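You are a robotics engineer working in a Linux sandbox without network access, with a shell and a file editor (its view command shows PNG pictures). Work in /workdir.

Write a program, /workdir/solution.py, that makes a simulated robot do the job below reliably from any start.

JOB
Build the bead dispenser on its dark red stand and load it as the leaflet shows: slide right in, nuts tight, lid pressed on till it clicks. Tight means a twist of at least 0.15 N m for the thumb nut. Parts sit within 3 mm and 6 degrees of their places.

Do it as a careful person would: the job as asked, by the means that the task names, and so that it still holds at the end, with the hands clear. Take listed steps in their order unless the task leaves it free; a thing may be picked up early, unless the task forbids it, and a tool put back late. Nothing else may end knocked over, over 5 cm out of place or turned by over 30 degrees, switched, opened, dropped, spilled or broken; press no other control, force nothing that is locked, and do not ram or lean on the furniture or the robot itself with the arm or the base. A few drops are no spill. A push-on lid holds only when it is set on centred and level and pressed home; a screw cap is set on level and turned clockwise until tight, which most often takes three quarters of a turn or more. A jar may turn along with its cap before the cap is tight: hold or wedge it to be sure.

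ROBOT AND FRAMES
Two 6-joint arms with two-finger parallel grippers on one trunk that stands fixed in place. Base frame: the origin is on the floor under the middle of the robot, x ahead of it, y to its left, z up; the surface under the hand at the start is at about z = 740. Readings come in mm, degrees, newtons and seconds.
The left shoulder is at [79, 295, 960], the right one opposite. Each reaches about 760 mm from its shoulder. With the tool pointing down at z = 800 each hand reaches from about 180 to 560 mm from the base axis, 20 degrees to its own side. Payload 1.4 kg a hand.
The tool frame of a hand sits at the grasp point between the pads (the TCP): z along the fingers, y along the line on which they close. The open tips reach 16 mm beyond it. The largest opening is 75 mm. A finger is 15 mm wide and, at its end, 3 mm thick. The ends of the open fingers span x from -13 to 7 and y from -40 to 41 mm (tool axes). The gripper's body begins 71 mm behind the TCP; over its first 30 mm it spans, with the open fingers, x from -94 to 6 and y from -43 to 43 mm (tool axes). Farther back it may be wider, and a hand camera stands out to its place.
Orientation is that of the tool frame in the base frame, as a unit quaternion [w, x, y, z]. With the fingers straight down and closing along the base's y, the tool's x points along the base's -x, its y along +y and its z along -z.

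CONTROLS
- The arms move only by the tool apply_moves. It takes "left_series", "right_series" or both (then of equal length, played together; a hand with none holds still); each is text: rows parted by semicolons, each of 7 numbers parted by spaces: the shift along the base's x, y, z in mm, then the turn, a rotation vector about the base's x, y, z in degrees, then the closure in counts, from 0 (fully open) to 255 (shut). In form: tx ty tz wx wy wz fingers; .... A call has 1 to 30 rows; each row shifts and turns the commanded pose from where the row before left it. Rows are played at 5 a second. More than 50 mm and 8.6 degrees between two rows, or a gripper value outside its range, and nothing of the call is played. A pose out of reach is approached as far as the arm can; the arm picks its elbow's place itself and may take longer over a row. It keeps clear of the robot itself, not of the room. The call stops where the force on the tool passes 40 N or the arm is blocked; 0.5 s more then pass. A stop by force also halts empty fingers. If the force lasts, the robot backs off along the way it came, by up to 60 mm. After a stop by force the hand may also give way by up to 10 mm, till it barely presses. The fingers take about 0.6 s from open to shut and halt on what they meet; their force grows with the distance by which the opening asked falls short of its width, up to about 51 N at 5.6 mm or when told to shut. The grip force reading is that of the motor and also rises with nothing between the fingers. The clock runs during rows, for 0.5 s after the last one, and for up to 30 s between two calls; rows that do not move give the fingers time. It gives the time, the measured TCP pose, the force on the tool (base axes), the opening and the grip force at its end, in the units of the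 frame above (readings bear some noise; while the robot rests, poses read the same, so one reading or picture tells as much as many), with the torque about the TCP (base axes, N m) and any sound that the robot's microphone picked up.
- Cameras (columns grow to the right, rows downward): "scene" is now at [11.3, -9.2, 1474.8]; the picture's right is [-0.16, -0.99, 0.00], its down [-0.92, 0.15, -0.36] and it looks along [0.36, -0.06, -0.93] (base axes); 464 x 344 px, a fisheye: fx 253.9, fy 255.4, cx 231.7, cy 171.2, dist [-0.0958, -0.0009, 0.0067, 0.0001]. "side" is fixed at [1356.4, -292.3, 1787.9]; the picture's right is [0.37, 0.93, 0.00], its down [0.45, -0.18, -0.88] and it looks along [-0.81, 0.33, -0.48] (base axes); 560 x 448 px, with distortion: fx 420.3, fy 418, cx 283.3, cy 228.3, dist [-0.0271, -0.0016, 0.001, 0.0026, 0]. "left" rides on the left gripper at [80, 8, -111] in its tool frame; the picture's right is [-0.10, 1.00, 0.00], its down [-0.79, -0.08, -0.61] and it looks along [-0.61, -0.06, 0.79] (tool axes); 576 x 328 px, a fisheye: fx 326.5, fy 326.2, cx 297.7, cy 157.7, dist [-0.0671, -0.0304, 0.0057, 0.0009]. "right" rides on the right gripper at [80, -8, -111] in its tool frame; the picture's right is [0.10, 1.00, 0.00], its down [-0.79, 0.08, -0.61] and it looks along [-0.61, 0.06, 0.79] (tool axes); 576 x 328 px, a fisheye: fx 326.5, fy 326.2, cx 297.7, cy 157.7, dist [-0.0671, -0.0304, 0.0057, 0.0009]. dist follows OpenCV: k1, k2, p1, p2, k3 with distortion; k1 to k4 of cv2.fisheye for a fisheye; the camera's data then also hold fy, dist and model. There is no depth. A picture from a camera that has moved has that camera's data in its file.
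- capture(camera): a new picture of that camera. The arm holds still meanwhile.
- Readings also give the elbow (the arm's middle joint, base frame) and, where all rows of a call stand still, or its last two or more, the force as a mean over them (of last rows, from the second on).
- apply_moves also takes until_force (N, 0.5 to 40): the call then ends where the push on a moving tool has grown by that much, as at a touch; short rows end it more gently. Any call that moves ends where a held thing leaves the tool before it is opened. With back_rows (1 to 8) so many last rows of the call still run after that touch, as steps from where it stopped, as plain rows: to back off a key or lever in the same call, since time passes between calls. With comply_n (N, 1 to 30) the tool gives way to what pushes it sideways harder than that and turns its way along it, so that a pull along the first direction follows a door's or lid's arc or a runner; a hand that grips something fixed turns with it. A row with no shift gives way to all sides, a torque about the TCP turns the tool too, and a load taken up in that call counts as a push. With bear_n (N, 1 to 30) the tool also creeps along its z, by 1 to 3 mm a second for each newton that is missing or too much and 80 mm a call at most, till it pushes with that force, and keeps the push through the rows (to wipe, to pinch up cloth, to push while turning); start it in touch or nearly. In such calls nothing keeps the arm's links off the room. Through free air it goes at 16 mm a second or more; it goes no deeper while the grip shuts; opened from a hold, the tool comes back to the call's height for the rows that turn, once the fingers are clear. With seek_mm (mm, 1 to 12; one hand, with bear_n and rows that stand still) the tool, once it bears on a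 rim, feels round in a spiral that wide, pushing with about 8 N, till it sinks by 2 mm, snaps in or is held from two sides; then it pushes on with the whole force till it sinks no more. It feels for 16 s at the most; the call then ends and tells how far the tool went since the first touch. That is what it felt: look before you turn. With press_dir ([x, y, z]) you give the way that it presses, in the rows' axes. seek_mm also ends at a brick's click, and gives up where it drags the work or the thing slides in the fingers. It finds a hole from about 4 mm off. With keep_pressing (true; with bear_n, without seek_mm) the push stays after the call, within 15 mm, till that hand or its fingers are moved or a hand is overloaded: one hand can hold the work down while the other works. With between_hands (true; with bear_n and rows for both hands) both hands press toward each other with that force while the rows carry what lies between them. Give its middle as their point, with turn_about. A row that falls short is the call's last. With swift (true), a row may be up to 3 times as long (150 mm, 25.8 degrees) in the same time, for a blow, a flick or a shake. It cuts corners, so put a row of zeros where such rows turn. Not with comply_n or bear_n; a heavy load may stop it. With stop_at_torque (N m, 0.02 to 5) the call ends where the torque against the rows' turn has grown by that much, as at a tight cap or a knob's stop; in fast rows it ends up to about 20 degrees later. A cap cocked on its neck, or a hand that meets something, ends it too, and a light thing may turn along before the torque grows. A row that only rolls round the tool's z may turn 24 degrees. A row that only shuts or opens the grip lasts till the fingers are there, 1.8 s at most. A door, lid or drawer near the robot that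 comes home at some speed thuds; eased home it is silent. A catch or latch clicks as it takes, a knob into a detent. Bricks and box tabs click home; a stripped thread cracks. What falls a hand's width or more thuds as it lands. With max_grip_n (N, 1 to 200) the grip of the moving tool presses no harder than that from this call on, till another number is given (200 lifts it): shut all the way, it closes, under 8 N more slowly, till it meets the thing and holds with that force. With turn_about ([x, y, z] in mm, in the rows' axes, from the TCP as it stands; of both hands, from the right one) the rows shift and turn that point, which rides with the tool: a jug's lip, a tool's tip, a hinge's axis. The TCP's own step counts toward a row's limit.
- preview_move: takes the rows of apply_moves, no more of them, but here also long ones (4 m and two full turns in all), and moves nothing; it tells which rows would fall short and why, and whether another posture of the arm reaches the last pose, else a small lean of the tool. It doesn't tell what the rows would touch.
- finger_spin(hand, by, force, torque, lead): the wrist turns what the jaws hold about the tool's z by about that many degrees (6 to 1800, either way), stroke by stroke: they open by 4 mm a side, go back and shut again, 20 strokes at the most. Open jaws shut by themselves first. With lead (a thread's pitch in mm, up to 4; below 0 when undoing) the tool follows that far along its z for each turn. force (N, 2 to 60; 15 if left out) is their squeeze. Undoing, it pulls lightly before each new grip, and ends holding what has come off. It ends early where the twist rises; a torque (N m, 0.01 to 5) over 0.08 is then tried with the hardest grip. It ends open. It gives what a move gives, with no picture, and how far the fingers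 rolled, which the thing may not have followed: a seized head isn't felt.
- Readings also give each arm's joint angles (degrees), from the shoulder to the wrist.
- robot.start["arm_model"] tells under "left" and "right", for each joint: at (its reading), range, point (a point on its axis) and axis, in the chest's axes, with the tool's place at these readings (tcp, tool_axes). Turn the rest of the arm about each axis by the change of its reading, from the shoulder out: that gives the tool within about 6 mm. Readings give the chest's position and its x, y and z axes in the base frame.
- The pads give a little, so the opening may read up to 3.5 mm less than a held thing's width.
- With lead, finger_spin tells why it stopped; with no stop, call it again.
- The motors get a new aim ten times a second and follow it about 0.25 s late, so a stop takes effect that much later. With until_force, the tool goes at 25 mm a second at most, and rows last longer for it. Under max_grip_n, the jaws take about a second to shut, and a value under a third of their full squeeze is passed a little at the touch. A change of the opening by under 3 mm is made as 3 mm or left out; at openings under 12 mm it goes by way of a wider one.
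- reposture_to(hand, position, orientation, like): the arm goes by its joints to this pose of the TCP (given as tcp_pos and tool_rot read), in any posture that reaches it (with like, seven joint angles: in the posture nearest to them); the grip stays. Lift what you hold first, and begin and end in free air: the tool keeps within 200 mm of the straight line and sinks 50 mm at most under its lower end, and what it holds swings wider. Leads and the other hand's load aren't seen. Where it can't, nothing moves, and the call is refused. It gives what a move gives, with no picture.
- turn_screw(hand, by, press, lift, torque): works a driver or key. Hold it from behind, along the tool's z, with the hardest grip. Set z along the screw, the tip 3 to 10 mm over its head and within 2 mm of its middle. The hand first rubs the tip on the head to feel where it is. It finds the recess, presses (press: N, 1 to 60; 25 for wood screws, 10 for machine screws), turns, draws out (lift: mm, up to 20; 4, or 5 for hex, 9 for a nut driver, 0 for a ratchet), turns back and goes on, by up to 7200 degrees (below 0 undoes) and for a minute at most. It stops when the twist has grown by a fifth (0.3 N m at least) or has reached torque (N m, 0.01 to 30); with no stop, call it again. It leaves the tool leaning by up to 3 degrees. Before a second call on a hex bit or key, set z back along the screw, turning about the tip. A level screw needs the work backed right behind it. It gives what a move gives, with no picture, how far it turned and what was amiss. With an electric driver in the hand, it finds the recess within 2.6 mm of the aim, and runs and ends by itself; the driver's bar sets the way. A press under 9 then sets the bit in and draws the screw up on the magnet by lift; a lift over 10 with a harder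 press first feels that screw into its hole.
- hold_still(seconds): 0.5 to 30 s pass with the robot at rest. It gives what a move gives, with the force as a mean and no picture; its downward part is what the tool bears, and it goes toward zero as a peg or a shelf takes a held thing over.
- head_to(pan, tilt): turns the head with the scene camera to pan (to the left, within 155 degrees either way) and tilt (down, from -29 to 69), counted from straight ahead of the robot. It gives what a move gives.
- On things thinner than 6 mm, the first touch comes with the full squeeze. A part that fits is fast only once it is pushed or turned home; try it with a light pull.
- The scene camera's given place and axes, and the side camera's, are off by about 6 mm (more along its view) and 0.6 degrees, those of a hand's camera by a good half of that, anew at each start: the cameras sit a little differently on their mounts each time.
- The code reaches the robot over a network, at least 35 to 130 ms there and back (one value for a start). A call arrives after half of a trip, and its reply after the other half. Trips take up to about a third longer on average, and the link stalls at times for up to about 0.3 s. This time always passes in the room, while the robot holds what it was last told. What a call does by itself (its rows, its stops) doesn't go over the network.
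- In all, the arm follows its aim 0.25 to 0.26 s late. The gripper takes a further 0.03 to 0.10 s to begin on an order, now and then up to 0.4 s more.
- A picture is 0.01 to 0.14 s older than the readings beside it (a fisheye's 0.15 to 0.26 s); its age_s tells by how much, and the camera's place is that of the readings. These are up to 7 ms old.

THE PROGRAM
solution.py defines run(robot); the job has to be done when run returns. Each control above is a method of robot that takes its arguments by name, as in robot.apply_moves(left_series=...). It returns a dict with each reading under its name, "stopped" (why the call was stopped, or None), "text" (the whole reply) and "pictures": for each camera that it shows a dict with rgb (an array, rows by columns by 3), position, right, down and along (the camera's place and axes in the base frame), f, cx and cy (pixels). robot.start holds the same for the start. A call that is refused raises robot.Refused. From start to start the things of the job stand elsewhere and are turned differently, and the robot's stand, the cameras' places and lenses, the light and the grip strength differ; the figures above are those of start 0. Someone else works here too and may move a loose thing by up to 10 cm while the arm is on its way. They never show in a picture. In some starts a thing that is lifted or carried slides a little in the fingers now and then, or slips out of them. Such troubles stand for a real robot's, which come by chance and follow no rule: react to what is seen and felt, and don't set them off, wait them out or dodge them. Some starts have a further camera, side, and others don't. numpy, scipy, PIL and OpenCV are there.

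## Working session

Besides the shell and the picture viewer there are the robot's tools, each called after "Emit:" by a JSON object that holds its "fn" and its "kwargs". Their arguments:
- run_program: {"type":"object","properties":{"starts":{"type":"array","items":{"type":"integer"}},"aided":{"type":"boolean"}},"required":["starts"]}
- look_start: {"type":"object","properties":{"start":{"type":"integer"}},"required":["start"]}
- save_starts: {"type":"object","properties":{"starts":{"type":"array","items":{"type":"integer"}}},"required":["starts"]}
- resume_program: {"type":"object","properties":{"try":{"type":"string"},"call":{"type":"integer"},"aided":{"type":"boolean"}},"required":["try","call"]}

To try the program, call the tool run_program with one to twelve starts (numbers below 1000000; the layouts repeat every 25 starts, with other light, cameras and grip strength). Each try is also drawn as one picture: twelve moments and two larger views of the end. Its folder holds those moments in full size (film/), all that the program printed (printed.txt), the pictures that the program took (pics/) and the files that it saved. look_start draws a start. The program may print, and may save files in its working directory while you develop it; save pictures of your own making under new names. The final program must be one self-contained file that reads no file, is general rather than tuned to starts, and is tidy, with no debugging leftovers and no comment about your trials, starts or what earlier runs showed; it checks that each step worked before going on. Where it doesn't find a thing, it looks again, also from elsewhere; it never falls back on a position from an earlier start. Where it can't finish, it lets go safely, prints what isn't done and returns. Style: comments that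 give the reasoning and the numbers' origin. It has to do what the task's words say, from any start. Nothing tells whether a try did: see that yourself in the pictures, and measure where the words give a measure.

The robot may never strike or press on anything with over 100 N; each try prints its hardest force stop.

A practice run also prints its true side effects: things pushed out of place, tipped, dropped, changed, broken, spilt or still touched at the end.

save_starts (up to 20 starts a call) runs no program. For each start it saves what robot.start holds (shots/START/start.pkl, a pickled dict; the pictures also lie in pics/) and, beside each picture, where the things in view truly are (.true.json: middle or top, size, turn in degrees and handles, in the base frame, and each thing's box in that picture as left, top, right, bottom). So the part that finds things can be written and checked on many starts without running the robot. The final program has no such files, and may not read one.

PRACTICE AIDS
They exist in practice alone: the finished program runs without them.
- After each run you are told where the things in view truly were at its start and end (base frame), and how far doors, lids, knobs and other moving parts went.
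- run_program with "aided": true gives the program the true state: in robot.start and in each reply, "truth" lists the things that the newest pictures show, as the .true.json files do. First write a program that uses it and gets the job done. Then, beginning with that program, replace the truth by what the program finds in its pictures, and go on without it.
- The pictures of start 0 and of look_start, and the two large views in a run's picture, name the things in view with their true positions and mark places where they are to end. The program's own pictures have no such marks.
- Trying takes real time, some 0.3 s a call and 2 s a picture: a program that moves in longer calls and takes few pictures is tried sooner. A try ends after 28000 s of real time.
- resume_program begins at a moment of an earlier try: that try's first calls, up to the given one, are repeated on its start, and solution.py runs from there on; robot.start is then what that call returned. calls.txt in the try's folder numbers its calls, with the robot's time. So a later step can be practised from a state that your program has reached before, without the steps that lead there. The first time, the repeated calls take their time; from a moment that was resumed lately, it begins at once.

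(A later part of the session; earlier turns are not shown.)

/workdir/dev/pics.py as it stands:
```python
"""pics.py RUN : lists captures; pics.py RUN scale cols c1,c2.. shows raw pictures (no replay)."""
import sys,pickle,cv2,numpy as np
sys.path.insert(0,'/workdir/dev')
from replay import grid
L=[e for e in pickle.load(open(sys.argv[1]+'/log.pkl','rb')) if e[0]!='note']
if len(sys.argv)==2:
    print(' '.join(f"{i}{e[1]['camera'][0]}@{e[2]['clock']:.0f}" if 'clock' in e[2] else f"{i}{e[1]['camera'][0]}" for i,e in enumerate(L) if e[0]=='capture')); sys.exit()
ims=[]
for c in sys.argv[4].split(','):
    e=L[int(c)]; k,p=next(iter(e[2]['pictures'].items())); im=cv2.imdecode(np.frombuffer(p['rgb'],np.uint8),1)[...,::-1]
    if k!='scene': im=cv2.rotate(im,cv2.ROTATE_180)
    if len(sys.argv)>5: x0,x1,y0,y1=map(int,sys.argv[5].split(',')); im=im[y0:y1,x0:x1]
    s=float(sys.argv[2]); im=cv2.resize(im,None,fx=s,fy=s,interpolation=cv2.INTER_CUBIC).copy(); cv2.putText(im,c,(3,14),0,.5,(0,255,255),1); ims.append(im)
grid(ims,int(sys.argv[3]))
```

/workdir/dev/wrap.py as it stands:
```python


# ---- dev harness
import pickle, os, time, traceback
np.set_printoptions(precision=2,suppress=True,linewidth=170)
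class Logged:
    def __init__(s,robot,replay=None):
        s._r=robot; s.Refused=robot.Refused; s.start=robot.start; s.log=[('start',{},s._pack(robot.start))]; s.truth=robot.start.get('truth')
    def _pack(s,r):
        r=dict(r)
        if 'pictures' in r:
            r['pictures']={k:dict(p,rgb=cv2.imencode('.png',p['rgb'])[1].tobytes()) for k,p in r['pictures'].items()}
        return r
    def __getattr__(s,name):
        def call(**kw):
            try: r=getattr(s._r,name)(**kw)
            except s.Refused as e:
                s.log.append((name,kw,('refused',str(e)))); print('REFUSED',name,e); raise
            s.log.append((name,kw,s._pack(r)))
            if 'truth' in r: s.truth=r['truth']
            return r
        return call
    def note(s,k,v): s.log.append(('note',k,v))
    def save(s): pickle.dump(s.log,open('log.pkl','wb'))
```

```bash
cd /workdir; for r in 013_start12 013_start14 013_start17 013_start5; do echo $r; awk '/STEP nut/{on=1} /STEP catch/{on=0} on&&/TAKE|peck|left /' runs/$r/out.txt | cut -c1-150; done; echo; for r in 013_start12 013_start14 013_start17 013_start5 013_start3; do awk '/STEP/{s=$2} s!="nut"&&/peck|left /{print s,$0}' runs/$r/out.txt | cut -c1-150; done
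```

```text
013_start12
TAKE nut left 7.5 20 150 [507.95 256.46 739.62]
  peck 0 0 False in by 3.7 [ 2.21 -0.57  3.4  -0.24 -0.54  0.02] [-2.3, 0.8, -0.3] TRUE [ 2.1  2.5 -1.7] tilt 2
  left 0.77 96 [ 0.89 -0.55 -0.07  1.06  1.41 -0.  ] TRUE [ 1.2  1.1 -0.1] tilt 0
TIGHTEN left 30 5 125
  turn 102 6.3 19.6 [0.0, 0.06, -0.05] [5.3, -1.7, 0.2] stopped in row 20 (left hand): the torque grew by the amount
  turn 17 6.3 19.6 [0.0, -0.06, -0.18] [-2.9, 2.8, 1.2] stopped in row 6 (left hand): the torque grew by the amount 
  turn 20 6.4 19.6 [-0.03, -0.19, -0.27] [-5.6, 4.0, 0.2] stopped in row 7 (left hand): the torque grew by the amount 
TAKE nut left 2.8 0 0 [343.69 171.81 739.92]
  peck 0 0 False in by 5.7 [ 1.56 -0.79  2.27 -0.49 -1.07 -0.16] [-4.5, 1.3, -0.6] TRUE [ 2.6  0.7 -0.7] tilt 0
  left 0.9 94 [ 0.66 -1.78 -0.18  0.11  0.14 -0.  ] TRUE [ 2.3  0.7 -0.2] tilt 0
TIGHTEN left 0 0 120
  turn 82 6.1 19.6 [-0.06, 0.11, 0.01] [-2.2, 0.3, -0.4] stopped in row 17 (left hand): the torque grew by the amount
  turn 3 6.2 20.1 [0.12, 0.01, 0.07] [6.7, -1.5, 3.0] stopped in row 4 (left hand): the torque grew by the amount 
  turn 3 6.2 19.8 [0.03, 0.15, -0.17] [7.1, -2.3, 1.7] stopped in row 4 (left hand): the torque grew by the amount 
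013_start14
TAKE nut left 8.1 25 60 [322.53 131.81 740.43]
  peck 0 0 False in by 5.0 [ 0.4  -0.32  3.3  -0.22 -0.03  0.01] [0.8, 0.1, 6.3] TRUE [ 0.8  0.7 -0. ] tilt 0
  left 0.75 95 [ 0.09 -0.    0.36 -0.07  1.25  0.  ] TRUE [0.5 0.2 0.4] tilt 0
TIGHTEN left 40 0 120
  turn 34 6.1 19.8 [0.21, -0.16, 0.0] [-3.4, 1.1, -1.6] stopped in row 8 (left hand): the torque grew by the amount 
  turn 3 6.1 20.5 [0.08, 0.01, -0.01] [-3.6, 3.8, -2.5] stopped in row 4 (left hand): the torque grew by the amount 
  turn 2 6.2 19.8 [0.03, 0.08, -0.02] [-4.5, 5.3, -2.5] stopped in row 3 (left hand): the torque grew by the amount 
TAKE nut left 2.8 0 140 [324.08 219.67 739.82]
  peck 0 0 False in by 1.3 [-0.44 -0.61  5.25 -0.18 -0.22  0.1 ] [1.9, 1.1, 10.5] TRUE [-1.8  0.6 -1.3] tilt 2
  peck 0 0 True in by 1.2 [ 0.08 -0.29  6.94 -0.43 -0.28  0.04] [4.7, -0.5, 12.4] TRUE [-1.4  0.5 -1.2] tilt 2
  peck 0 0 False in by 1.3 [-0.99 -0.63  6.09 -0.09  0.04 -0.04] [3.8, -0.9, 11.4] TRUE [-1.8  0.7 -1.3] tilt 2
  peck 0 0 True in by 1.2 [-0.95 -0.49  6.95 -0.46 -0.15 -0.05] [4.4, -0.8, 13.2] TRUE [-1.4  0.5 -1.2] tilt 2
  peck 1 0 False in by 1.3 [-0.87 -0.59  6.   -0.17 -0.08  0.02] [4.7, -0.7, 9.7] TRUE [-1.5  0.8 -1.3] tilt 2
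  peck 1 0 True in by 1.1 [-0.94 -0.5   7.33 -0.45  0.16  0.15] [3.9, 0.3, 11.8] TRUE [-1.1  0.6 -1.1] tilt 2
  peck -1 0 False in by 1.1 [ 0.39 -0.13  4.99  0.03 -0.09 -0.18] [1.8, -1.7, 5.0] TRUE [-1.   0.3 -2.1] tilt 2
  peck -1 0 True in by 1.1 [ 1.5  -0.67  6.87 -0.62 -0.31  0.03] [4.3, -1.0, 9.5] TRUE [-0.9  1.1 -2.1] tilt 2
  peck 0 1 False in by 6.0 [ 0.92  0.73  2.03  0.1  -0.44 -0.04] [0.8, 0.2, 4.6] TRUE [-1.2  0.8 -1. ] tilt 0
  left 0.85 94 [ 0.22  1.47 -0.5  -0.8   0.75 -0.  ] TRUE [-1.1  0.3 -0.5] tilt 0
TIGHTEN left 5 0 120
  turn 70 6.1 21.1 [-0.07, 0.28, -0.04] [0.7, 0.5, 0.2] stopped in row 15 (left hand): the torque grew by the amount
  turn 12 6.2 19.8 [0.0, 0.03, -0.15] [4.8, -2.6, 1.5] stopped in row 5 (left hand): the torque grew by the amount 
  turn 15 6.2 19.8 [-0.11, -0.12, -0.26] [-1.9, 0.8, -0.3] stopped in row 6 (left hand): the torque grew by the amount 
013_start17
TAKE nut right 2.8 0 230 [ 563.32 -361.3   739.25]
  peck 0 0 False in by 0.7 [-0.82 -1.12  5.8  -0.36  0.01  0.06] [1.0, -0.2, 14.5] TRUE [-0.1 -1.2 -0.7] tilt 3
  peck 0 0 True in by 0.6 [-0.36 -1.49  7.09 -0.5   0.54  0.02] [0.6, 1.1, 17.6] TRUE [-0.6 -1.1 -0.6] tilt 3
  peck 0 0 False in by 5.1 [-0.91  2.27  2.23  0.71  0.12 -0.03] [2.8, 0.7, 5.1] TRUE [-0.1 -1.5 -0.1] tilt 0
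  left 0.91 94 [-0.11  0.95 -0.57 -1.5  -0.14 -0.  ] TRUE [ 0.  -1.2 -0.6] tilt 0
TAKE nut right 2.8 0 55 [ 409.31 -142.94  738.33]
  peck 0 0 False in by 5.5 [-0.75 -0.99  1.93 -0.13  0.02 -0.03] [-1.8, -0.6, 5.1] TRUE [ 0.9 -0.4 -0.5] tilt 0
  left 0.92 94 [-0.57 -0.36 -0.66  0.79  0.27 -0.  ] TRUE [ 1.2 -0.5 -0.7] tilt 0
013_start5
TAKE nut right 8.7 30 140 [463.8  122.03 739.49]
  peck 0 0 False in by -1.1 [ 0.63 -0.04  6.61  0.11 -0.29 -0.21] [-4.6, -2.1, 7.5] 
  peck 0 0 True in by -1.3 [ 1.3   0.69  8.49  0.56 -0.67 -0.19] [0.8, -0.1, 10.4] 
  peck 0 0 False in by -1.2 [ 0.08  0.24  6.79  0.23 -0.12  0.07] [1.1, 0.0, 11.3] 
  peck 0 0 True in by -1.3 [ 0.88  1.17  8.48  0.66 -0.01  0.14] [-0.9, -1.1, 13.1] 
  peck 1 0 False in by 3.8 [-0.29 -0.63  2.97 -0.24  0.1  -0.08] [-1.4, -0.4, 2.5] 
  left 0.8 94 [ 0.03 -0.42  0.41 -0.28  0.37  0.  ] 
TAKE nut left 11.5 45 30 [616.28  77.02 739.75]
  peck 0 0 False in by -1.4 [ 3.5  -4.03  8.42 -0.77 -1.13 -0.12] [-1.1, 1.3, 5.4] 
  peck 0 0 True in by 3.4 [ 6.13 -4.12  5.95 -0.9  -1.23 -0.08] [6.2, -4.1, -0.8] 
  left 0.27 99 [-0.57 -0.1  -0.17  0.37 -0.2   0.  ] 
  left 0.27 94 [ 0.2  -1.72  0.16  0.23 -0.28 -0.  ] 
  left 0.28 91 [-0.74 -0.54  0.02  0.49 -0.46  0.  ] 
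TAKE nut left 7.6 25 50 [497.41  10.27 837.8 ]

 left mount [ 0.56 -0.06 -1.62 -0.11 -0.03  0.14] off [-0.25  0.15 -0.11 -0.19  0.46  2.49  6.72 10.1   0.47]
slide TAKE slide left 2.1 0 175 [360.14 362.49 740.2 ]
slide   peck 0 0 False in by 6.6 [ 0.31 -0.82  0.65 -0.05 -0.16  0.12] [2.1, -1.4, 0.7] TRUE [ 0.2 -0.  -0.5] tilt 1
slide   left 0.98 83 [-0.07 -0.71  0.55  0.06  0.11 -0.5 ] TRUE [ 1.2 -0.   0. ] tilt 0
cover TAKE cover left 0.2 0 0 [554.2  379.84 740.67]
cover   peck 0 0 False in by 4.6 [ 0.94 -0.54  2.72 -0.13 -0.27  0.05] [-0.6, -0.1, 1.8] TRUE [0.8 1.1 0.4] tilt 1
cover   left 0.85 91 [-0.33  0.74  0.6   0.03 -0.35 -0.05] TRUE [0.8 0.6 0.7] tilt 0
catch   left 0.76 84 [ 0.14  0.05  0.96  0.06 -0.37 -0.  ] TRUE [0.2 0.4 1.3] tilt 0
tube TAKE tube left 9.2 45 75 [612.59  -2.17 740.13]
tube   peck 0 0 False in by 1.9 [-0.21  0.02  3.75 -0.16 -0.18 -0.29] [-0.2, -0.1, 2.5] TRUE [1.8 1.6 0.4] tilt 2
tube   peck 0 0 True in by 5.7 [-0.06  1.27  0.81  0.23  0.06 -0.07] [3.9, -1.9, -0.5] TRUE [ 1.7  1.2 -0.4] tilt 2
tube   left 0.54 96 [ 0.49 -0.26 -0.1   0.45  0.72 -0.  ] TRUE [2.1 1.  0.6] tilt 0
bead TAKE bead left 3.4 0 115 [363.99 -63.86 739.91]
lid TAKE lid left 9.7 25 50 [539.99  11.62 740.18]
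lid   left 0.84 73 [ 0.74 -0.37  1.21  0.68  0.69  0.  ] TRUE [0.9 1.8 1.6] tilt 0
 left mount [-0.73  0.15  0.53 -0.05  0.06 -0.08] off [-0.13  0.07  0.1   1.07  0.27 -1.73 -1.37 -4.98 -0.4 ]
slide TAKE slide left 5.3 25 30 [282.17 342.83 741.33]
slide TAKE slide left 5.3 25 30 [359.61 391.47 739.75]
slide TAKE slide left 5.3 25 30 [393.57 413.35 740.78]
slide   peck 0 0 False in by 7.1 [-0.25  0.15  1.71 -0.31 -0.16  0.16] [0.0, 0.3, 0.5] TRUE [ 0.5  0.1 -0. ] tilt 1
slide   left 1.0 39 [ 0.1  -0.19  0.01  0.28 -0.66  0.32] TRUE [ 0.8 -0.1 -0.5] tilt 0
cover TAKE cover left 3.7 15 50 [546.08 235.58 737.85]
cover   peck 0 0 False in by 5.8 [-0.49  0.06  1.7  -0.04 -0.26  0.17] [3.5, -2.4, 0.4] TRUE [ 0.7 -0.3  0.5] tilt 0
cover   left 0.69 102 [ 0.25 -0.65  0.13 -0.3  -0.43  0.53] TRUE [0.1 0.2 0.2] tilt 0
catch TAKE cup left 15.9 50 5 [598.    24.96 739.68]
catch   left 0.64 84 [ 1.23  0.49  0.82  0.11 -0.32 -0.  ] TRUE [-0.3  1.5  1.1] tilt 0
tube TAKE tube left 8.6 40 25 [ 323.93 -259.95  740.83]
tube   peck 0 0 False in by 4.4 [-1.28  0.74  2.08  0.24 -0.07 -0.26] [0.0, 0.0, 1.1] TRUE [-1.2 -0.3  0.9] tilt 1
tube   left 0.59 107 [-0.49  0.23  0.76 -0.37  0.58 -0.  ] TRUE [-1.  -1.1  1.5] tilt 0
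lid   left 0.14 74 [ 1.39 -1.24  0.11  0.47  1.72  0.  ] TRUE [ 0.8  1.6 71.5] tilt 0
lid   left 0.06 79 [ 0.96  0.24  0.29 -0.26  0.07 -0.  ] TRUE [-0.8  1.  71.7] tilt 0
lid   left 0.08 78 [ 0.99 -0.24  0.26  0.23  0.43 -0.  ] TRUE [-0.2  1.  71.7] tilt 0
 left mount [-7.42 -5.35  3.55 -0.15  0.03  0.14] off [-1.08  0.59  0.16  0.77  1.6  -0.94 -2.29 -3.81 -0.85]
slide   peck 0 0 False in by 4.4 [-0.76  0.22  2.16 -0.18 -0.29  0.1 ] [0.4, 0.9, 1.6] TRUE [ 0.9 -0.4 -0.3] tilt 1
slide   left 0.99 82 [-0.85 -0.72  0.26 -0.15 -0.11 -0.03] TRUE [ 0.7 -0.2 -0.2] tilt 0
cover   peck 0 0 False in by 5.8 [ 0.84 -0.04  1.35 -0.08  0.01 -0.03] [-0.3, -1.3, 1.2] TRUE [-0.1 -0.5 -1.6] tilt 1
cover   left 0.72 98 [ 0.84 -0.43  0.11 -0.11 -0.8   0.37] TRUE [0.8 0.8 0.2] tilt 0
catch   left 0.89 48 [-0.1  -0.11  0.23  0.24 -0.39 -0.  ] TRUE [ 1.  -0.8  0.5] tilt 0
tube   peck 0 0 False in by 6.0 [-0.77 -0.75  1.24 -0.11  0.08  0.17] [-1.4, 0.6, 0.5] TRUE [ 1.3 -0.4 -0.7] tilt 0
tube   left 0.73 98 [ 0.52  0.08 -0.17  0.46 -0.55 -0.  ] TRUE [ 1.8 -0.4  0.5] tilt 0
lid   left 0.74 74 [-0.58 -0.65  0.02  0.61 -0.28 -0.  ] TRUE [1.9 0.1 0.4] tilt 0
 left mount [ 2.44  1.87  2.55 -0.1   0.   -0.05] off [ -0.46  -0.     0.04  -1.67   1.24   0.91  -3.32 -13.46  -0.98]
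slide TAKE slide left 0.3 0 105 [378.32 197.95 742.81]
slide   peck 0 0 False in by 4.0 [ 0.4   0.16  2.75  0.04 -0.16  0.09] [3.3, 2.4, 1.2] 
slide   left 1.0 60 [-0.07 -0.72  0.23  0.08  0.26 -0.22] 
cover TAKE cover left 6.1 30 235 [570.07 178.89 737.53]
cover   peck 0 0 False in by 4.1 [-0.3   0.05  2.71  0.03 -0.05  0.09] [0.3, -0.8, 0.7] 
cover   left 0.71 107 [-0.15  0.8   0.39 -0.13 -0.14  0.1 ] 
 left mount [ 4.07 -1.34 -2.93 -0.1  -0.    0.12] off [ 0.33  0.4   0.2   3.13 -0.08 -0.63 12.74  8.3   0.17]
slide TAKE slide left 7.5 0 0 [397.53 284.21 740.26]
slide   peck 0 0 False in by 1.4 [-0.4   0.02  4.62  0.12 -0.07  0.04] [1.0, 0.6, 1.0] 
slide   peck 0 0 True in by 6.0 [ 0.56  0.09  1.54  0.23 -0.49 -0.05] [6.5, 1.8, -0.1] 
slide   left 0.99 95 [ 0.13 -1.21  0.09  0.15 -0.48  0.48] 
cover TAKE cover left 6.1 30 240 [621.3  185.3  739.16]
cover   peck 0 0 False in by 5.1 [-0.67  0.13  1.15  0.02  0.15 -0.02] [1.5, -0.5, 0.8] 
cover   left 0.68 105 [ 0.21 -0.66  0.48  0.08 -0.2  -0.17] 
```

```bash
cd /workdir; for r in 013_start17 013_start12; do grep -A32 "STEP lid" runs/$r/out.txt | grep -v "refit" | cut -c1-150; done; python3 dev/pics.py runs/013_start17 | tr ' ' '\n' | tail -12 | tr '\n' ' '; python3 dev/pics.py runs/013_start12 | tr ' ' '\n' | tail -16 | tr '\n' ' '
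```

```text
STEP lid 30.6
TAKE lid right 1.6 0 20 [ 275.06 -505.3   741.15]
  closed 40.8 [-0.04 -0.82  0.14]
   held 0.85 56 [-0.53 -1.25  0.98  0.62 -0.11  0.  ] anchor 0.0 0
   held 0.84 55 [-0.08  0.06 -0.02  0.3   0.08  0.  ] anchor 0.84 110
   held 0.85 56 [-0.04  0.04 -0.02  0.06  0.12  0.  ] anchor 0.81 121
  line [-0.61  1.55 12.99  0.75  0.02  0.2 ] TRUE [ 1.8 -0.  -0.6] tilt 1
   held 0.84 56 [-0.01 -0.02  0.01  0.05  0.07  0.  ] anchor 0.8 123
  line [ 1.26  1.74 -0.12  0.12 -0.08  0.13] TRUE [ 1.7 -0.3  0.3] tilt 2
   held 0.84 55 [ 0.01 -0.   -0.01  0.04  0.03  0.  ] anchor 0.82 123
  line [ 1.91  1.53 -0.04  0.11 -0.13  0.15] TRUE [ 1.4 -1.1  0.4] tilt 2
   held 0.84 56 [-0.01 -0.01 -0.    0.02  0.02  0.  ] anchor 0.81 121
  line [ 1.16  1.02 -0.67 -0.07 -0.02  0.15] TRUE [ 1.6 -0.6  0.7] tilt 2
  press -3 [-0.41  0.15  0.88 -0.12  0.14  0.02] [1.2, -0.4, 1.9] []
  press 0 [-0.16  0.13  0.97 -0.12  0.14  0.02] [-2.5, 0.7, 1.8] []
  press 3 [ 0.04  0.75  3.21  0.09 -0.    0.04] [1.6, -0.2, 9.2] []
  press 6 [-0.86  1.58  4.55  0.29  0.11  0.03] [1.3, -1.3, 14.3] ['heard: snap']
   held 0.79 48 [-0.01 -0.01  0.    0.1   0.05  0.  ] anchor 0.81 135
  line [ 0.12  1.76  0.28  0.65 -0.13 -0.01] TRUE [ 1.8 -0.4  0.7] tilt 1
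   held 0.8 48 [-0.01 -0.   -0.01 -0.01 -0.01  0.  ] anchor 0.84 123
  line [0.6  1.87 0.56 0.21 0.13 0.13] TRUE [ 1.4 -0.1 -0. ] tilt 2
   held 0.81 48 [ 0.01 -0.01 -0.01  0.02 -0.02  0.  ] anchor 0.84 123
  line [0.58 1.83 0.16 0.17 0.11 0.04] TRUE [ 1.4 -0.1  0.6] tilt 2
   held 0.82 48 [-0.   -0.01 -0.01  0.01  0.05  0.  ] anchor 0.81 131
  line [0.44 1.65 0.21 0.27 0.03 0.05] TRUE [ 0.9 -0.8  0.6] tilt 2
  left 0.74 74 [-0.58 -0.65  0.02  0.61 -0.28 -0.  ] TRUE [1.9 0.1 0.4] tilt 0
Done: the dispenser is built and loaded.
cpu 35.826976945
STEP lid 971.7
TAKE lid left 9.7 25 50 [539.99  11.62 740.18]
  closed 40.4 [2.74 0.07 3.98]
   held 0.84 32 [-1.12  0.68 -1.81  0.3   0.5   0.  ] anchor 0.7 35
   held 0.83 54 [-0.14  0.01 -0.07  0.11  0.14  0.  ] anchor 0.8 49
   held 0.83 54 [ 0.01 -0.05 -0.09 -0.37  0.06  0.  ] anchor 0.83 55
  line [-2.8  -1.61 10.91 -0.58  0.95  0.51] TRUE [1.  1.3 1.3] tilt 1
   held 0.8 53 [ 0.02 -0.01  0.05 -0.03  0.18 -0.  ] anchor 0.81 69
  line [-0.9  -1.06 -0.33 -0.    0.11 -0.18] TRUE [0.6 1.1 1.1] tilt 1
   held 0.81 54 [-0.03  0.01  0.06  0.34 -0.15  0.  ] anchor 0.81 74
  line [-0.75 -0.45 -1.1   0.59 -0.19 -0.08] TRUE [1.  1.2 1.3] tilt 1
   held 0.76 53 [ 0.04 -0.03 -0.09 -0.35  0.07 -0.  ] anchor 0.82 69
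  line [-1.05 -1.32 -0.06 -0.16 -0.03 -0.16] TRUE [0.8 0.9 1.3] tilt 1
  press -3 [-0.46  0.1   1.21  0.1  -0.03 -0.04] [-0.1, 0.1, 1.9] []
  press 0 [-0.13  0.1   1.91  0.04 -0.13 -0.05] [1.8, -1.1, 3.3] []
  press 3 [ 0.46  0.12  3.7   0.02 -0.38 -0.  ] [2.5, -0.3, 8.7] []
  press 6 [ 0.02 -0.12  5.8  -0.08 -0.32 -0.02] [3.6, -0.1, 10.8] ['heard: snap']
   held 0.85 54 [-0.11  0.11  0.14  0.74  0.3   0.  ] anchor 0.82 83
  line [-0.27 -0.55  2.    0.88  0.31  0.83] TRUE [1.1 0.8 1.4] tilt 1
   held 0.84 54 [-0.04  0.04 -0.01  0.22  0.02  0.  ] anchor 0.83 85
  line [-0.45  0.09  0.97  0.41 -0.01  0.18] TRUE [1.5 1.5 1.4] tilt 1
  left 0.84 73 [ 0.74 -0.37  1.21  0.68  0.69  0.  ] TRUE [0.9 1.8 1.6] tilt 0
Done: the dispenser is built and loaded.
cpu 28.411868652
683r 686r 688r 690r 695r 700r 702r 709r 717r 725r 733r 743r 564r 566r 568r 575r 582l 584l 589l 592l 594l 596l 604l 612l 615l 625l 633l 636l 
```

```bash
cd /workdir; ls; cat build.sh; wc -l src/*.py dev/*.py; cat src/d_arm.py
```

```text
__pycache__
build.sh
dev
pics
runs
shots
solution.py
src
start0
tmp
#!/bin/bash
# ./build.sh -> final file (DEV lines stripped);  ./build.sh dev -> with the logging harness
cd /workdir
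if [ "$1" = dev ]; then (echo 'import os; os.environ["OPENBLAS_NUM_THREADS"]="1"'; cat src/*.py dev/wrap.py dev/main.py) > solution.py
else cat src/*.py | grep -v '# DEV$' > solution.py; fi
python3 -m py_compile solution.py && wc -l solution.py
   166 src/a_geom.py
   217 src/b_shapes.py
   244 src/c_vision.py
   183 src/d_arm.py
   118 src/e_plan.py
   232 src/f_cell.py
   193 src/g_find.py
   225 src/h_handle.py
   266 src/i_job.py
    83 dev/common.py
    43 dev/e1.py
    38 dev/e2.py
    17 dev/e3.py
    15 dev/e4.py
    38 dev/e5.py
    59 dev/e6.py
    10 dev/e7.py
    18 dev/e8.py
    14 dev/harvest.py
    19 dev/hook.py
     9 dev/hv.py
    82 dev/lib0.py
    26 dev/main.py
    23 dev/paths.py
    14 dev/pics.py
    64 dev/replay.py
    24 dev/shapecal.py
    10 dev/stops.py
     6 dev/sub.py
    14 dev/sv.py
    34 dev/tools.py
     8 dev/truth.py
    98 dev/vis0.py
    24 dev/wrap.py
     6 dev/zoom.py
  2640 total


# ---------------------------------------------------------------------- arms

class Stuck(Exception):
    """A step can't be finished."""


class Lost(Exception):
    """A part isn't where it was thought to be: moved, missed or dropped."""

    def __init__(self, part, why):
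        super().__init__(f"{part.kind}: {why}")
        self.part = part


def between(side, A, B, step, straight=True):
    """Hand poses from A (left out) to B, on a straight line or by the joints.

    They lie at most `step` mm apart, and turn by a degree per 4.5 mm of that.
    """
    d, qa, qb = difference(B, A), joints(side, A), joints(side, B)
    n = 1
    while True:
        shares = np.arange(1, n + 1) / n
        poses = [nudged(A, d * t) if straight else forward(side, qa + (qb - qa) * t) for t in shares]
        steps = np.array([difference(b, a) for a, b in zip([A] + poses, poses)])
        excess = max(norm(steps[:, :3]).max() / step, norm(steps[:, 3:]).max() / min(8, step / 4.5))
        if excess <= 1:
            return poses
        n = max(n + 1, int(n * excess))


def closure_for(opening):
    return int(round(np.clip(255 * (1 - opening / 75), 0, 255)))


class Arm:
    """One arm: what it was told, what it reads and where the hand truly is.

    The true hand follows from the readings by six joint offsets and a shift of
    the arm's base, which are fitted to sightings of the stand, and by the play
    in the first joint. That leaves about 1 mm; the last picture corrects it.
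    """

    # Spread of the offsets (degrees) and of the shift (mm), and the play to either side.
    SPREAD, PLAY = np.array([1.2, 0.6, 0.6, 2, 2, 3, 16, 14, 4]), 0.12

    def __init__(self, robot, side):
        self.robot, self.side = robot, side
        self.errors, self.sightings = np.zeros(9), []
        self.slop, self.swing = 0.0, None   # the first joint's place in its play, and its reading
        self.take(robot.start)
        self.aim, self.closure = self.read, 0
        self.bias = np.zeros(6)             # added to commands, against friction and sag
        self.local = np.eye(4)              # the last picture's correction
        self.anchored = False               # whether that comes from the stand
        self.lens = Lens(robot.start["pictures"][side])
        self.nominal = inv(self.read) @ camera_pose(robot.start["pictures"][side])
        self.mount = self.nominal           # the camera's true pose in the hand frame
        self.held = None                    # the part in hand
        self.grasp = np.eye(4)              # its pose there
        self.view = None                    # the last view from this hand

    def take(self, reply, passed=()):
        """Notes a reply's readings; the hand got there through the poses `passed`."""
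        w, x, y, z = reply[self.side + "_tool_rot"]
        R = Rotation.from_quat([x, y, z, w]).as_matrix()
        self.read = pose(reply[self.side + "_tcp_pos"], R) @ PINCH
        self.opening = reply[self.side + "_opening"]
        self.reply = reply
        for swing in joints(self.side, np.array([*passed, self.read]))[:, 0]:
            if self.swing is not None:
                self.slop = np.clip(self.slop - 0.5 * (swing - self.swing), -self.PLAY, self.PLAY)
            self.swing = swing

    def angles(self):
        return joints(self.side, self.read) + [self.slop, 0, 0, 0, 0, 0]

    def model(self, q, errors=None):
        errors = self.errors if errors is None else errors
        return shifted(forward(self.side, q + errors[:6]), errors[6:])

    @property
    def hand(self):
        return self.local @ self.model(self.angles())

    def learn(self, q, hand, fit):
        """Adds a sighting: at the joint angles q, `fit` to the stand put the hand here."""
        # Each counts as good to 1 mm and 0.25 degrees at best, taken at the stand.
        weight = np.linalg.cholesky(np.linalg.inv(fit.cov + np.diag([1, 1, 1, 0.06, 0.06, 0.06]))).T
        self.sightings.append((q, inv(hand) @ fit.T, fit.T, weight))

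        def misfits(errors):
            found = [w @ difference(self.model(q, errors) @ seen, stand) for q, seen, stand, w in self.sightings]
            return np.concatenate([errors / self.SPREAD] + [e / (1 + e @ e / 16) ** 0.25 for e in found])

        self.errors = least_squares(misfits, self.errors, max_nfev=4).x

    def seen_at(self, hand):
        """Takes the hand's true pose from a picture; a held part goes along."""
        self.local = hand @ inv(self.model(self.angles()))
        if self.held:
            self.held.T = hand @ self.grasp

    def unbiased(self, T):
        """The reading at which the true hand is at T."""
        T = shifted(inv(self.local) @ T, -self.errors[6:])
        return forward(self.side, joints(self.side, T) - self.errors[:6])

    def slack(self, T):
        """Degrees left to the nearest joint limit at the true hand poses T.

        The elbow is straight at 14 degrees. Within 10 degrees of that, friction
        reads as tens of newtons, so this counts as the limit; and the bend
        counts by a third, as the last degrees add next to no reach.
        """
        q = joints(self.side, shifted(T, -self.errors[6:])) - self.errors[:6]
        return np.minimum(np.minimum(q - JOINT_LOW, JOINT_HIGH - q).min(-1), (q[..., 2] - 24) / 3)

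    def play(self, aims, **options):
        """Plays one row per commanded pose. Returns why it was stopped, or None."""
        for first in range(0, len(aims), 30):
            rows, part = [], aims[first:first + 30]
            for aim in part:
                step = difference(aim @ inv(PINCH), self.aim @ inv(PINCH))
                rows.append(" ".join(f"{v:.3f}" for v in step) + f" {self.closure}")
                self.aim = aim
            reply = self.robot.apply_moves(**{self.side + "_series": "; ".join(rows)}, **options)
            self.take(reply, [T for T in part if not reply["stopped"] and norm(T[:3, 3] - self.aim[:3, 3]) > 8])
            if reply["stopped"] or "bear_n" in options:
                # After a stop, or after pressing, the command is where the hand has got to.
                self.aim = self.read
            if self.held and ("left the tool" in (reply["stopped"] or "") or self.opening < GRIPS[self.held.kind][1] - 7):
                raise Lost(self.unhand(), "it slipped out of the fingers")
            if reply["stopped"]:
                return reply["stopped"]
        return None

    def unhand(self):
        """Notes that the hand is empty, and gives the part that it held."""
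        part, part.T = self.held, self.hand @ self.grasp
        self.held, self.grasp, self.bias = None, np.eye(4), np.zeros(6)
        return part

    def go(self, *poses, step=12.0, **options):
        """Moves the true hand through poses on straight lines."""
        aims = [self.aim]
        for T in poses:
            aim = nudged(self.unbiased(T) @ self.grasp, self.bias) @ inv(self.grasp)
            aims += between(self.side, aims[-1], aim, step)
        return self.play(aims[1:], **options)

    def settle(self, T, within=0.6, lever=0.0, tries=6):
        """Corrects until the readings put the hand at T, or gives up. Errors are
        taken at the held part, if any; `lever` is how far from there, in mm, a
        turn about the vertical still matters.

        Friction scatters each stop by about 0.5 mm (1 mm in height), so only a
        part of each error is fed back.
        """
        for _ in range(tries):
            error = difference(T @ self.grasp, self.hand @ self.grasp)
            if np.hypot(norm(error[:2]), lever * np.radians(error[5])) < within and abs(error[2]) < 2 * within:
                return True
            self.bias = np.clip(self.bias + 0.6 * error, -6, 6)
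            self.go(T)
        return False

    def jaws(self, opening, **options):
        """Sets the opening and waits for the fingers."""
        self.closure = closure_for(opening)
        return self.play([self.aim] * 2, **options)

    def picture(self):
        """A view from the hand, placed where the hand is thought to be."""
        # A picture is up to 0.26 s old, so the hand rests a little longer first.
        time.sleep(0.25)
        picture = self.robot.capture(camera=self.side)["pictures"][self.side]
        self.read = camera_pose(picture) @ inv(self.nominal)
        self.view = View(picture, self.hand @ self.mount, self.hand, self.opening)
        self.seen_at(self.hand)
        return self.view
```

```bash
cd /workdir; cat src/h_handle.py
```

```text
# ---------------------------------------------------------- picking and placing

Plan = collections.namedtuple("Plan", "cost arm yaw lean goal", defaults=(np.inf, None, 0, 0, None))

# Squeeze in N: gentle on the thin cup and the beads, else all that the fingers
# have, since the slide hangs 56 mm off its knob and the lid has to be pressed.
SQUEEZE = {"cup": 25, "bead": 25}


def cheapest(take, put, turns):
    """Least cost, and the indices of turn, yaw and lean, of one grip that serves
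    two places, where the part is turned by one of `turns` steps of YAWS."""
    total = np.array([take + np.roll(put, -turn, 0) for turn in turns])
    return total.min(), *np.unravel_index(total.argmin(), total.shape)


class Handler(Finder):

    def __init__(self, robot):
        super().__init__(robot)
        self.failures = []      # kind and hand yaw of each grip that went wrong

    def costs(self, arm, part, T, spare):
        return grip_costs(arm, part.kind, T, self.obstacles(part), self.clutter(T[:3, 3]), spare)

    def take_costs(self, arm, part):
        """What each grip costs where the part lies; one that failed is tried from another side."""
        cost = self.costs(arm, part, part.T, 7)
        for kind, yaw in self.failures:
            if kind == part.kind:
                cost += 3 * ramp(np.abs(wrap(yaw_of(part.T) + YAWS - yaw)), 50, 10)[:, None]
        return cost

    def plan(self, part, goals):
        """The cheapest way to take a part to one of the poses `goals` in one grip."""
        best = Plan()
        for arm in self.arms.values():
            take = self.take_costs(arm, part)
            for goal in goals if np.isfinite(take).any() else ():
                put = self.costs(arm, part, goal, 4)
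                cost, k, i, j = cheapest(take, put, range(len(YAWS)) if part.kind in ROUND else [0])
                plan = Plan(cost, arm, YAWS[i], LEANS[j], goal @ upright([0, 0, 0], YAWS[k]))
                if part.kind == "bead":
                    # A ball may be picked up with one lean and let go with another.
                    (i, j), (k, m) = (np.unravel_index(c.argmin(), c.shape) for c in (take, put))
                    turn = grip_pose("bead", goal, YAWS[k], LEANS[m]) @ inv(grip_pose("bead", np.eye(4), YAWS[i], LEANS[j]))
                    plan = Plan(take.min() + put.min(), arm, YAWS[i], LEANS[j],
                                twist(np.r_[0, 0, 0, rotvec(turn[:3, :3])], apply(goal, BEAD * UP)) @ pose(goal[:3, 3]))
                best = min(best, plan, key=lambda p: p.cost)
        return best

    def free_spots(self, part):
        """Places for a part's grip point on bare table, with the room around each."""
        grid = area_grid(8)
        points = apply(self.stand, grid.reshape(-1, 3))
        room = 8 * cv2.distanceTransform(np.uint8(self.bare >= 0).reshape(grid.shape[:2]), cv2.DIST_L2, 3).ravel()
        room = np.minimum(room, gaps(points + UP, self.obstacles(part), table=False))
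        # The bench's front edge is 360 mm from the stand; nothing is put within 100 mm of it.
        room[(self.bare <= 0) | (grid[..., 1].ravel() < -260) | (points[:, 0] < 200)] = 0
        merit = np.minimum(room, 90) - 0.15 * np.abs(points[:, 1]) - 0.15 * np.abs(points[:, 0] - 380)
        merit[room < 35] = -np.inf
        for _ in range(10):
            if np.isfinite(merit.max()):
                yield points[merit.argmax()]
                merit[norm(points - points[merit.argmax()]) < 70] = -np.inf

    def plan_aside(self, part, goals):
        """The way to a free spot on the table from which one of `goals` can be reached."""
        best, prisms, steps = Plan(), self.obstacles(part), np.arange(len(YAWS))
        takes = {arm: self.take_costs(arm, part) for arm in self.arms.values()}
        puts = {arm: np.min([self.costs(arm, part, goal, 4) for goal in goals], 0) for arm in self.arms.values()}
        for spot in self.free_spots(part):
            poses = upright(spot, YAWS) @ pose([-GRIPS[part.kind][0], 0, 0])
            here = {arm: grip_costs(arm, part.kind, poses[0], prisms) for arm in self.arms.values()}
            onward = np.min([[cheapest(puts[arm], here[arm], [k])[0] for k in steps] for arm in here], 0)
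            if part.kind in ROUND:
                onward[:] = onward.min()
            balls = part.balls()
            room = (gaps(apply(poses, balls[:, :3]), prisms + self.clutter(spot, 170), table=False) - balls[:, 3]).min(1)
            onward += np.where(room > 10, 2 * ramp(room, 40, 10), np.inf)
            for arm, k in itertools.product(here, steps):
                cost, _, i, j = cheapest(takes[arm], here[arm], [k])
                best = min(best, Plan(cost + onward[k], arm, YAWS[i], LEANS[j], poses[k]), key=lambda p: p.cost)
        return best

    # ------------------------------------------------------------------ picking

    def refit(self, arm, part, doubt=None, shifts=(0,)):
        """Fits a resting part in a new picture; `doubt` is the last fit's covariance.

        The stand isn't used here. That way the pictures taken on the way down
        share one frame, and together they tell how far off the part is.
        """
        view, others = arm.picture(), self.others(part)
        turn = 0.01 if part.kind in ROUND else 5
        if doubt is None:
            doubt = np.diag(np.square([5, 5, 4 if part.kind == "bead" else 1.5, 0.4, 0.4, turn]))
        doubt = doubt + np.diag(np.square([0.4, 0.4, 0.3, 0.1, 0.1, turn / 50]))
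        fit = view.fit_around(part.shape, part.T, doubt, shifts, others, 8 if len(shifts) > 1 else 5.5)
        like = likeness(view, part.kind, fit, others)[0]
        print("  refit", round(fit.score, 2), round(like, 2), fit.count, difference(fit.T, part.T))  # DEV
        if like < 0.25 or fit.score < 0.35 or fit.count < 15:
            return None
        part.T = fit.T
        return fit.cov

    def take(self, part, plan):
        """Grips a resting part, lifts it and measures how it sits in the hand."""
        arm, (x, width, _) = plan.arm, GRIPS[part.kind]
        print("TAKE", part.kind, arm.side, round(plan.cost, 1), plan.lean, plan.yaw, part.T[:3, 3])  # DEV

        def grip(above):
            return shifted(grip_pose(part.kind, upright(part.T[:3, 3], yaw_of(part.T)), plan.yaw, plan.lean), above * UP)

        def missed(why):
            self.failures.append((part.kind, yaw_of(part.T) + plan.yaw))
            arm.jaws(width + 14)
            arm.go(grip(HOVER))
            return Lost(part, why)

        arm.closure, rest = closure_for(width + 14), part.T[2, 3]
        for _ in range(3):
            self.travel(arm, grip(HOVER))
            before = part.T
            doubt = self.refit(arm, part, None, (-9, 0, 9))
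            if doubt is None:
                raise missed("it isn't where it was")
            if norm(difference(part.T, before)[:3]) < 6:
                break
            part.T = upright([*part.T[:2, 3], rest], yaw_of(part.T))
        arm.go(grip(15))
        nearer = self.refit(arm, part, doubt)
        arm.go(grip(0))
        arm.settle(grip(0), 0.8, tries=3)
        self.refit(arm, part, doubt if nearer is None else nearer)
        arm.jaws(0, max_grip_n=SQUEEZE.get(part.kind, 200))
        print("  closed", arm.opening, difference(arm.hand, grip(0))[:3])  # DEV
        # The pads give, so the opening reads up to 3.5 mm short.
        if not -4.5 < arm.opening - width < 2:
            raise missed("the fingers didn't close on it")
        grasp = inv(arm.hand) @ part.T
        arm.held, arm.grasp = part, shifted(grasp, [0, -apply(grasp, [x, 0, 0])[1], 0])
        arm.go(shifted(arm.hand, HOVER * UP))
        self.check_grasp(arm, self.look(arm))

    def check_grasp(self, arm, view):
        """Fits the held part in the picture and updates its pose in the hand.

        The fingers hide its flanks, so its size tells little about its distance;
        that stays as it was measured on the table, unless it has slid.
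        """
        part, centre = arm.held, view.hand[:3, 3]
        others, along = self.others(part), (centre - view.T[:3, 3]) / norm(centre - view.T[:3, 3])
        tilt, turn = (0.01 if part.kind == "bead" else 1.5), (0.01 if part.kind in ROUND else 2)
        doubt = np.diag(np.square([1.5, 1.5, 1.5, tilt, tilt, turn]))
        doubt[:3, :3] -= (1.5 ** 2 - 0.15 ** 2) * np.outer(along, along)
        fit = view.fit(part.shape, part.T, doubt, others, 5.5, centre)
        if fit.score < 0.4:
            wide = view.fit_around(part.shape, part.T, [3, 3, 3, 3 * tilt, 3 * tilt, 2 * turn], (-8, -4, 0, 4, 8), others, 8, centre)
            print("   WIDE", round(fit.score, 2), round(wide.score, 2), difference(wide.T, part.T))  # DEV
            fit = wide if wide.score > fit.score + 0.15 else fit
        print("   held", round(fit.score, 2), fit.count, difference(fit.T, part.T), "anchor", round(view.anchor.score, 2), view.anchor.count)  # DEV
        if fit.score > 0.3 and fit.count >= 15:
            part.T, arm.grasp = fit.T, inv(view.hand) @ fit.T

    def fetch(self, kind, goals):
        """Picks up a part so that it can go to one of `goals`; gives the arm and that goal."""
        for _ in range(4):
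            loose = [p for p in self.parts if p.kind == kind and not p.done]
            plan, part = min(((self.plan(p, goals), p) for p in loose), key=lambda option: option[0].cost)
            detour, other = min(((self.plan_aside(p, goals), p) for p in loose), key=lambda option: option[0].cost)
            # Setting a part down on the way has to be worth a second grip.
            if plan.cost < detour.cost + 4:
                self.take(part, plan)
                return plan.arm, plan.goal
            if not detour.arm:
                break
            self.set_aside(other, detour)
        raise Stuck(f"no hand can take the {kind} to its place")

    # ------------------------------------------------------------------ placing

    def carry(self, arm, T, step=6.0, **options):
        """Moves the held part straight to T; gives how far from there it got."""
        arm.go(T @ inv(arm.grasp), step=step, **options)
        return difference(arm.hand @ arm.grasp, T)

    def let_go(self, arm):
        """Opens by 4 mm a side and rises clear of the part."""
        part = arm.unhand()
        arm.jaws(GRIPS[part.kind][1] + 8)
        arm.go(way_up(arm, arm.hand, arm.hand[2, 3] + HOVER)[-1])

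    def set_down(self, arm, T):
        self.travel(arm, shifted(T, HOVER * UP) @ inv(arm.grasp))
        self.check_grasp(arm, self.look(arm))
        # A descending hand stops 1 to 2 mm short, and the table's height is known to 2 mm.
        self.carry(arm, shifted(T, -3 * UP))
        part = arm.held
        self.let_go(arm)
        part.T = upright([*part.T[:2, 3], T[2, 3]], yaw_of(part.T) if part.kind not in ROUND else 0)

    def set_aside(self, part, plan):
        print("ASIDE", plan.goal[:3, 3])  # DEV
        self.take(part, plan)
        self.set_down(plan.arm, plan.goal)

    def bring(self, arm, T):
        """Takes the held part to 10 mm above T, and anchors the arm on the way."""
        self.sight(arm, shifted(T, 10 * UP) @ inv(arm.grasp))
        self.check_grasp(arm, arm.view)
        self.follow(arm, shifted(T, 10 * UP) @ inv(arm.grasp))

    def line_up(self, arm, T, lever=0.0):
        """Holds the part at T, as truly as the pictures can tell."""
        for attempt in range(4):
            self.check_grasp(arm, self.look(arm))
            error = difference(arm.held.T, T)
            print("  line", error, self.true_error(arm.held))  # DEV
            if attempt and norm(error[:2]) + lever * np.radians(abs(error[5])) < 0.7 and abs(error[2]) < 2:
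                return
            arm.go(T @ inv(arm.grasp))
            arm.settle(T @ inv(arm.grasp), 0.5, lever)
```

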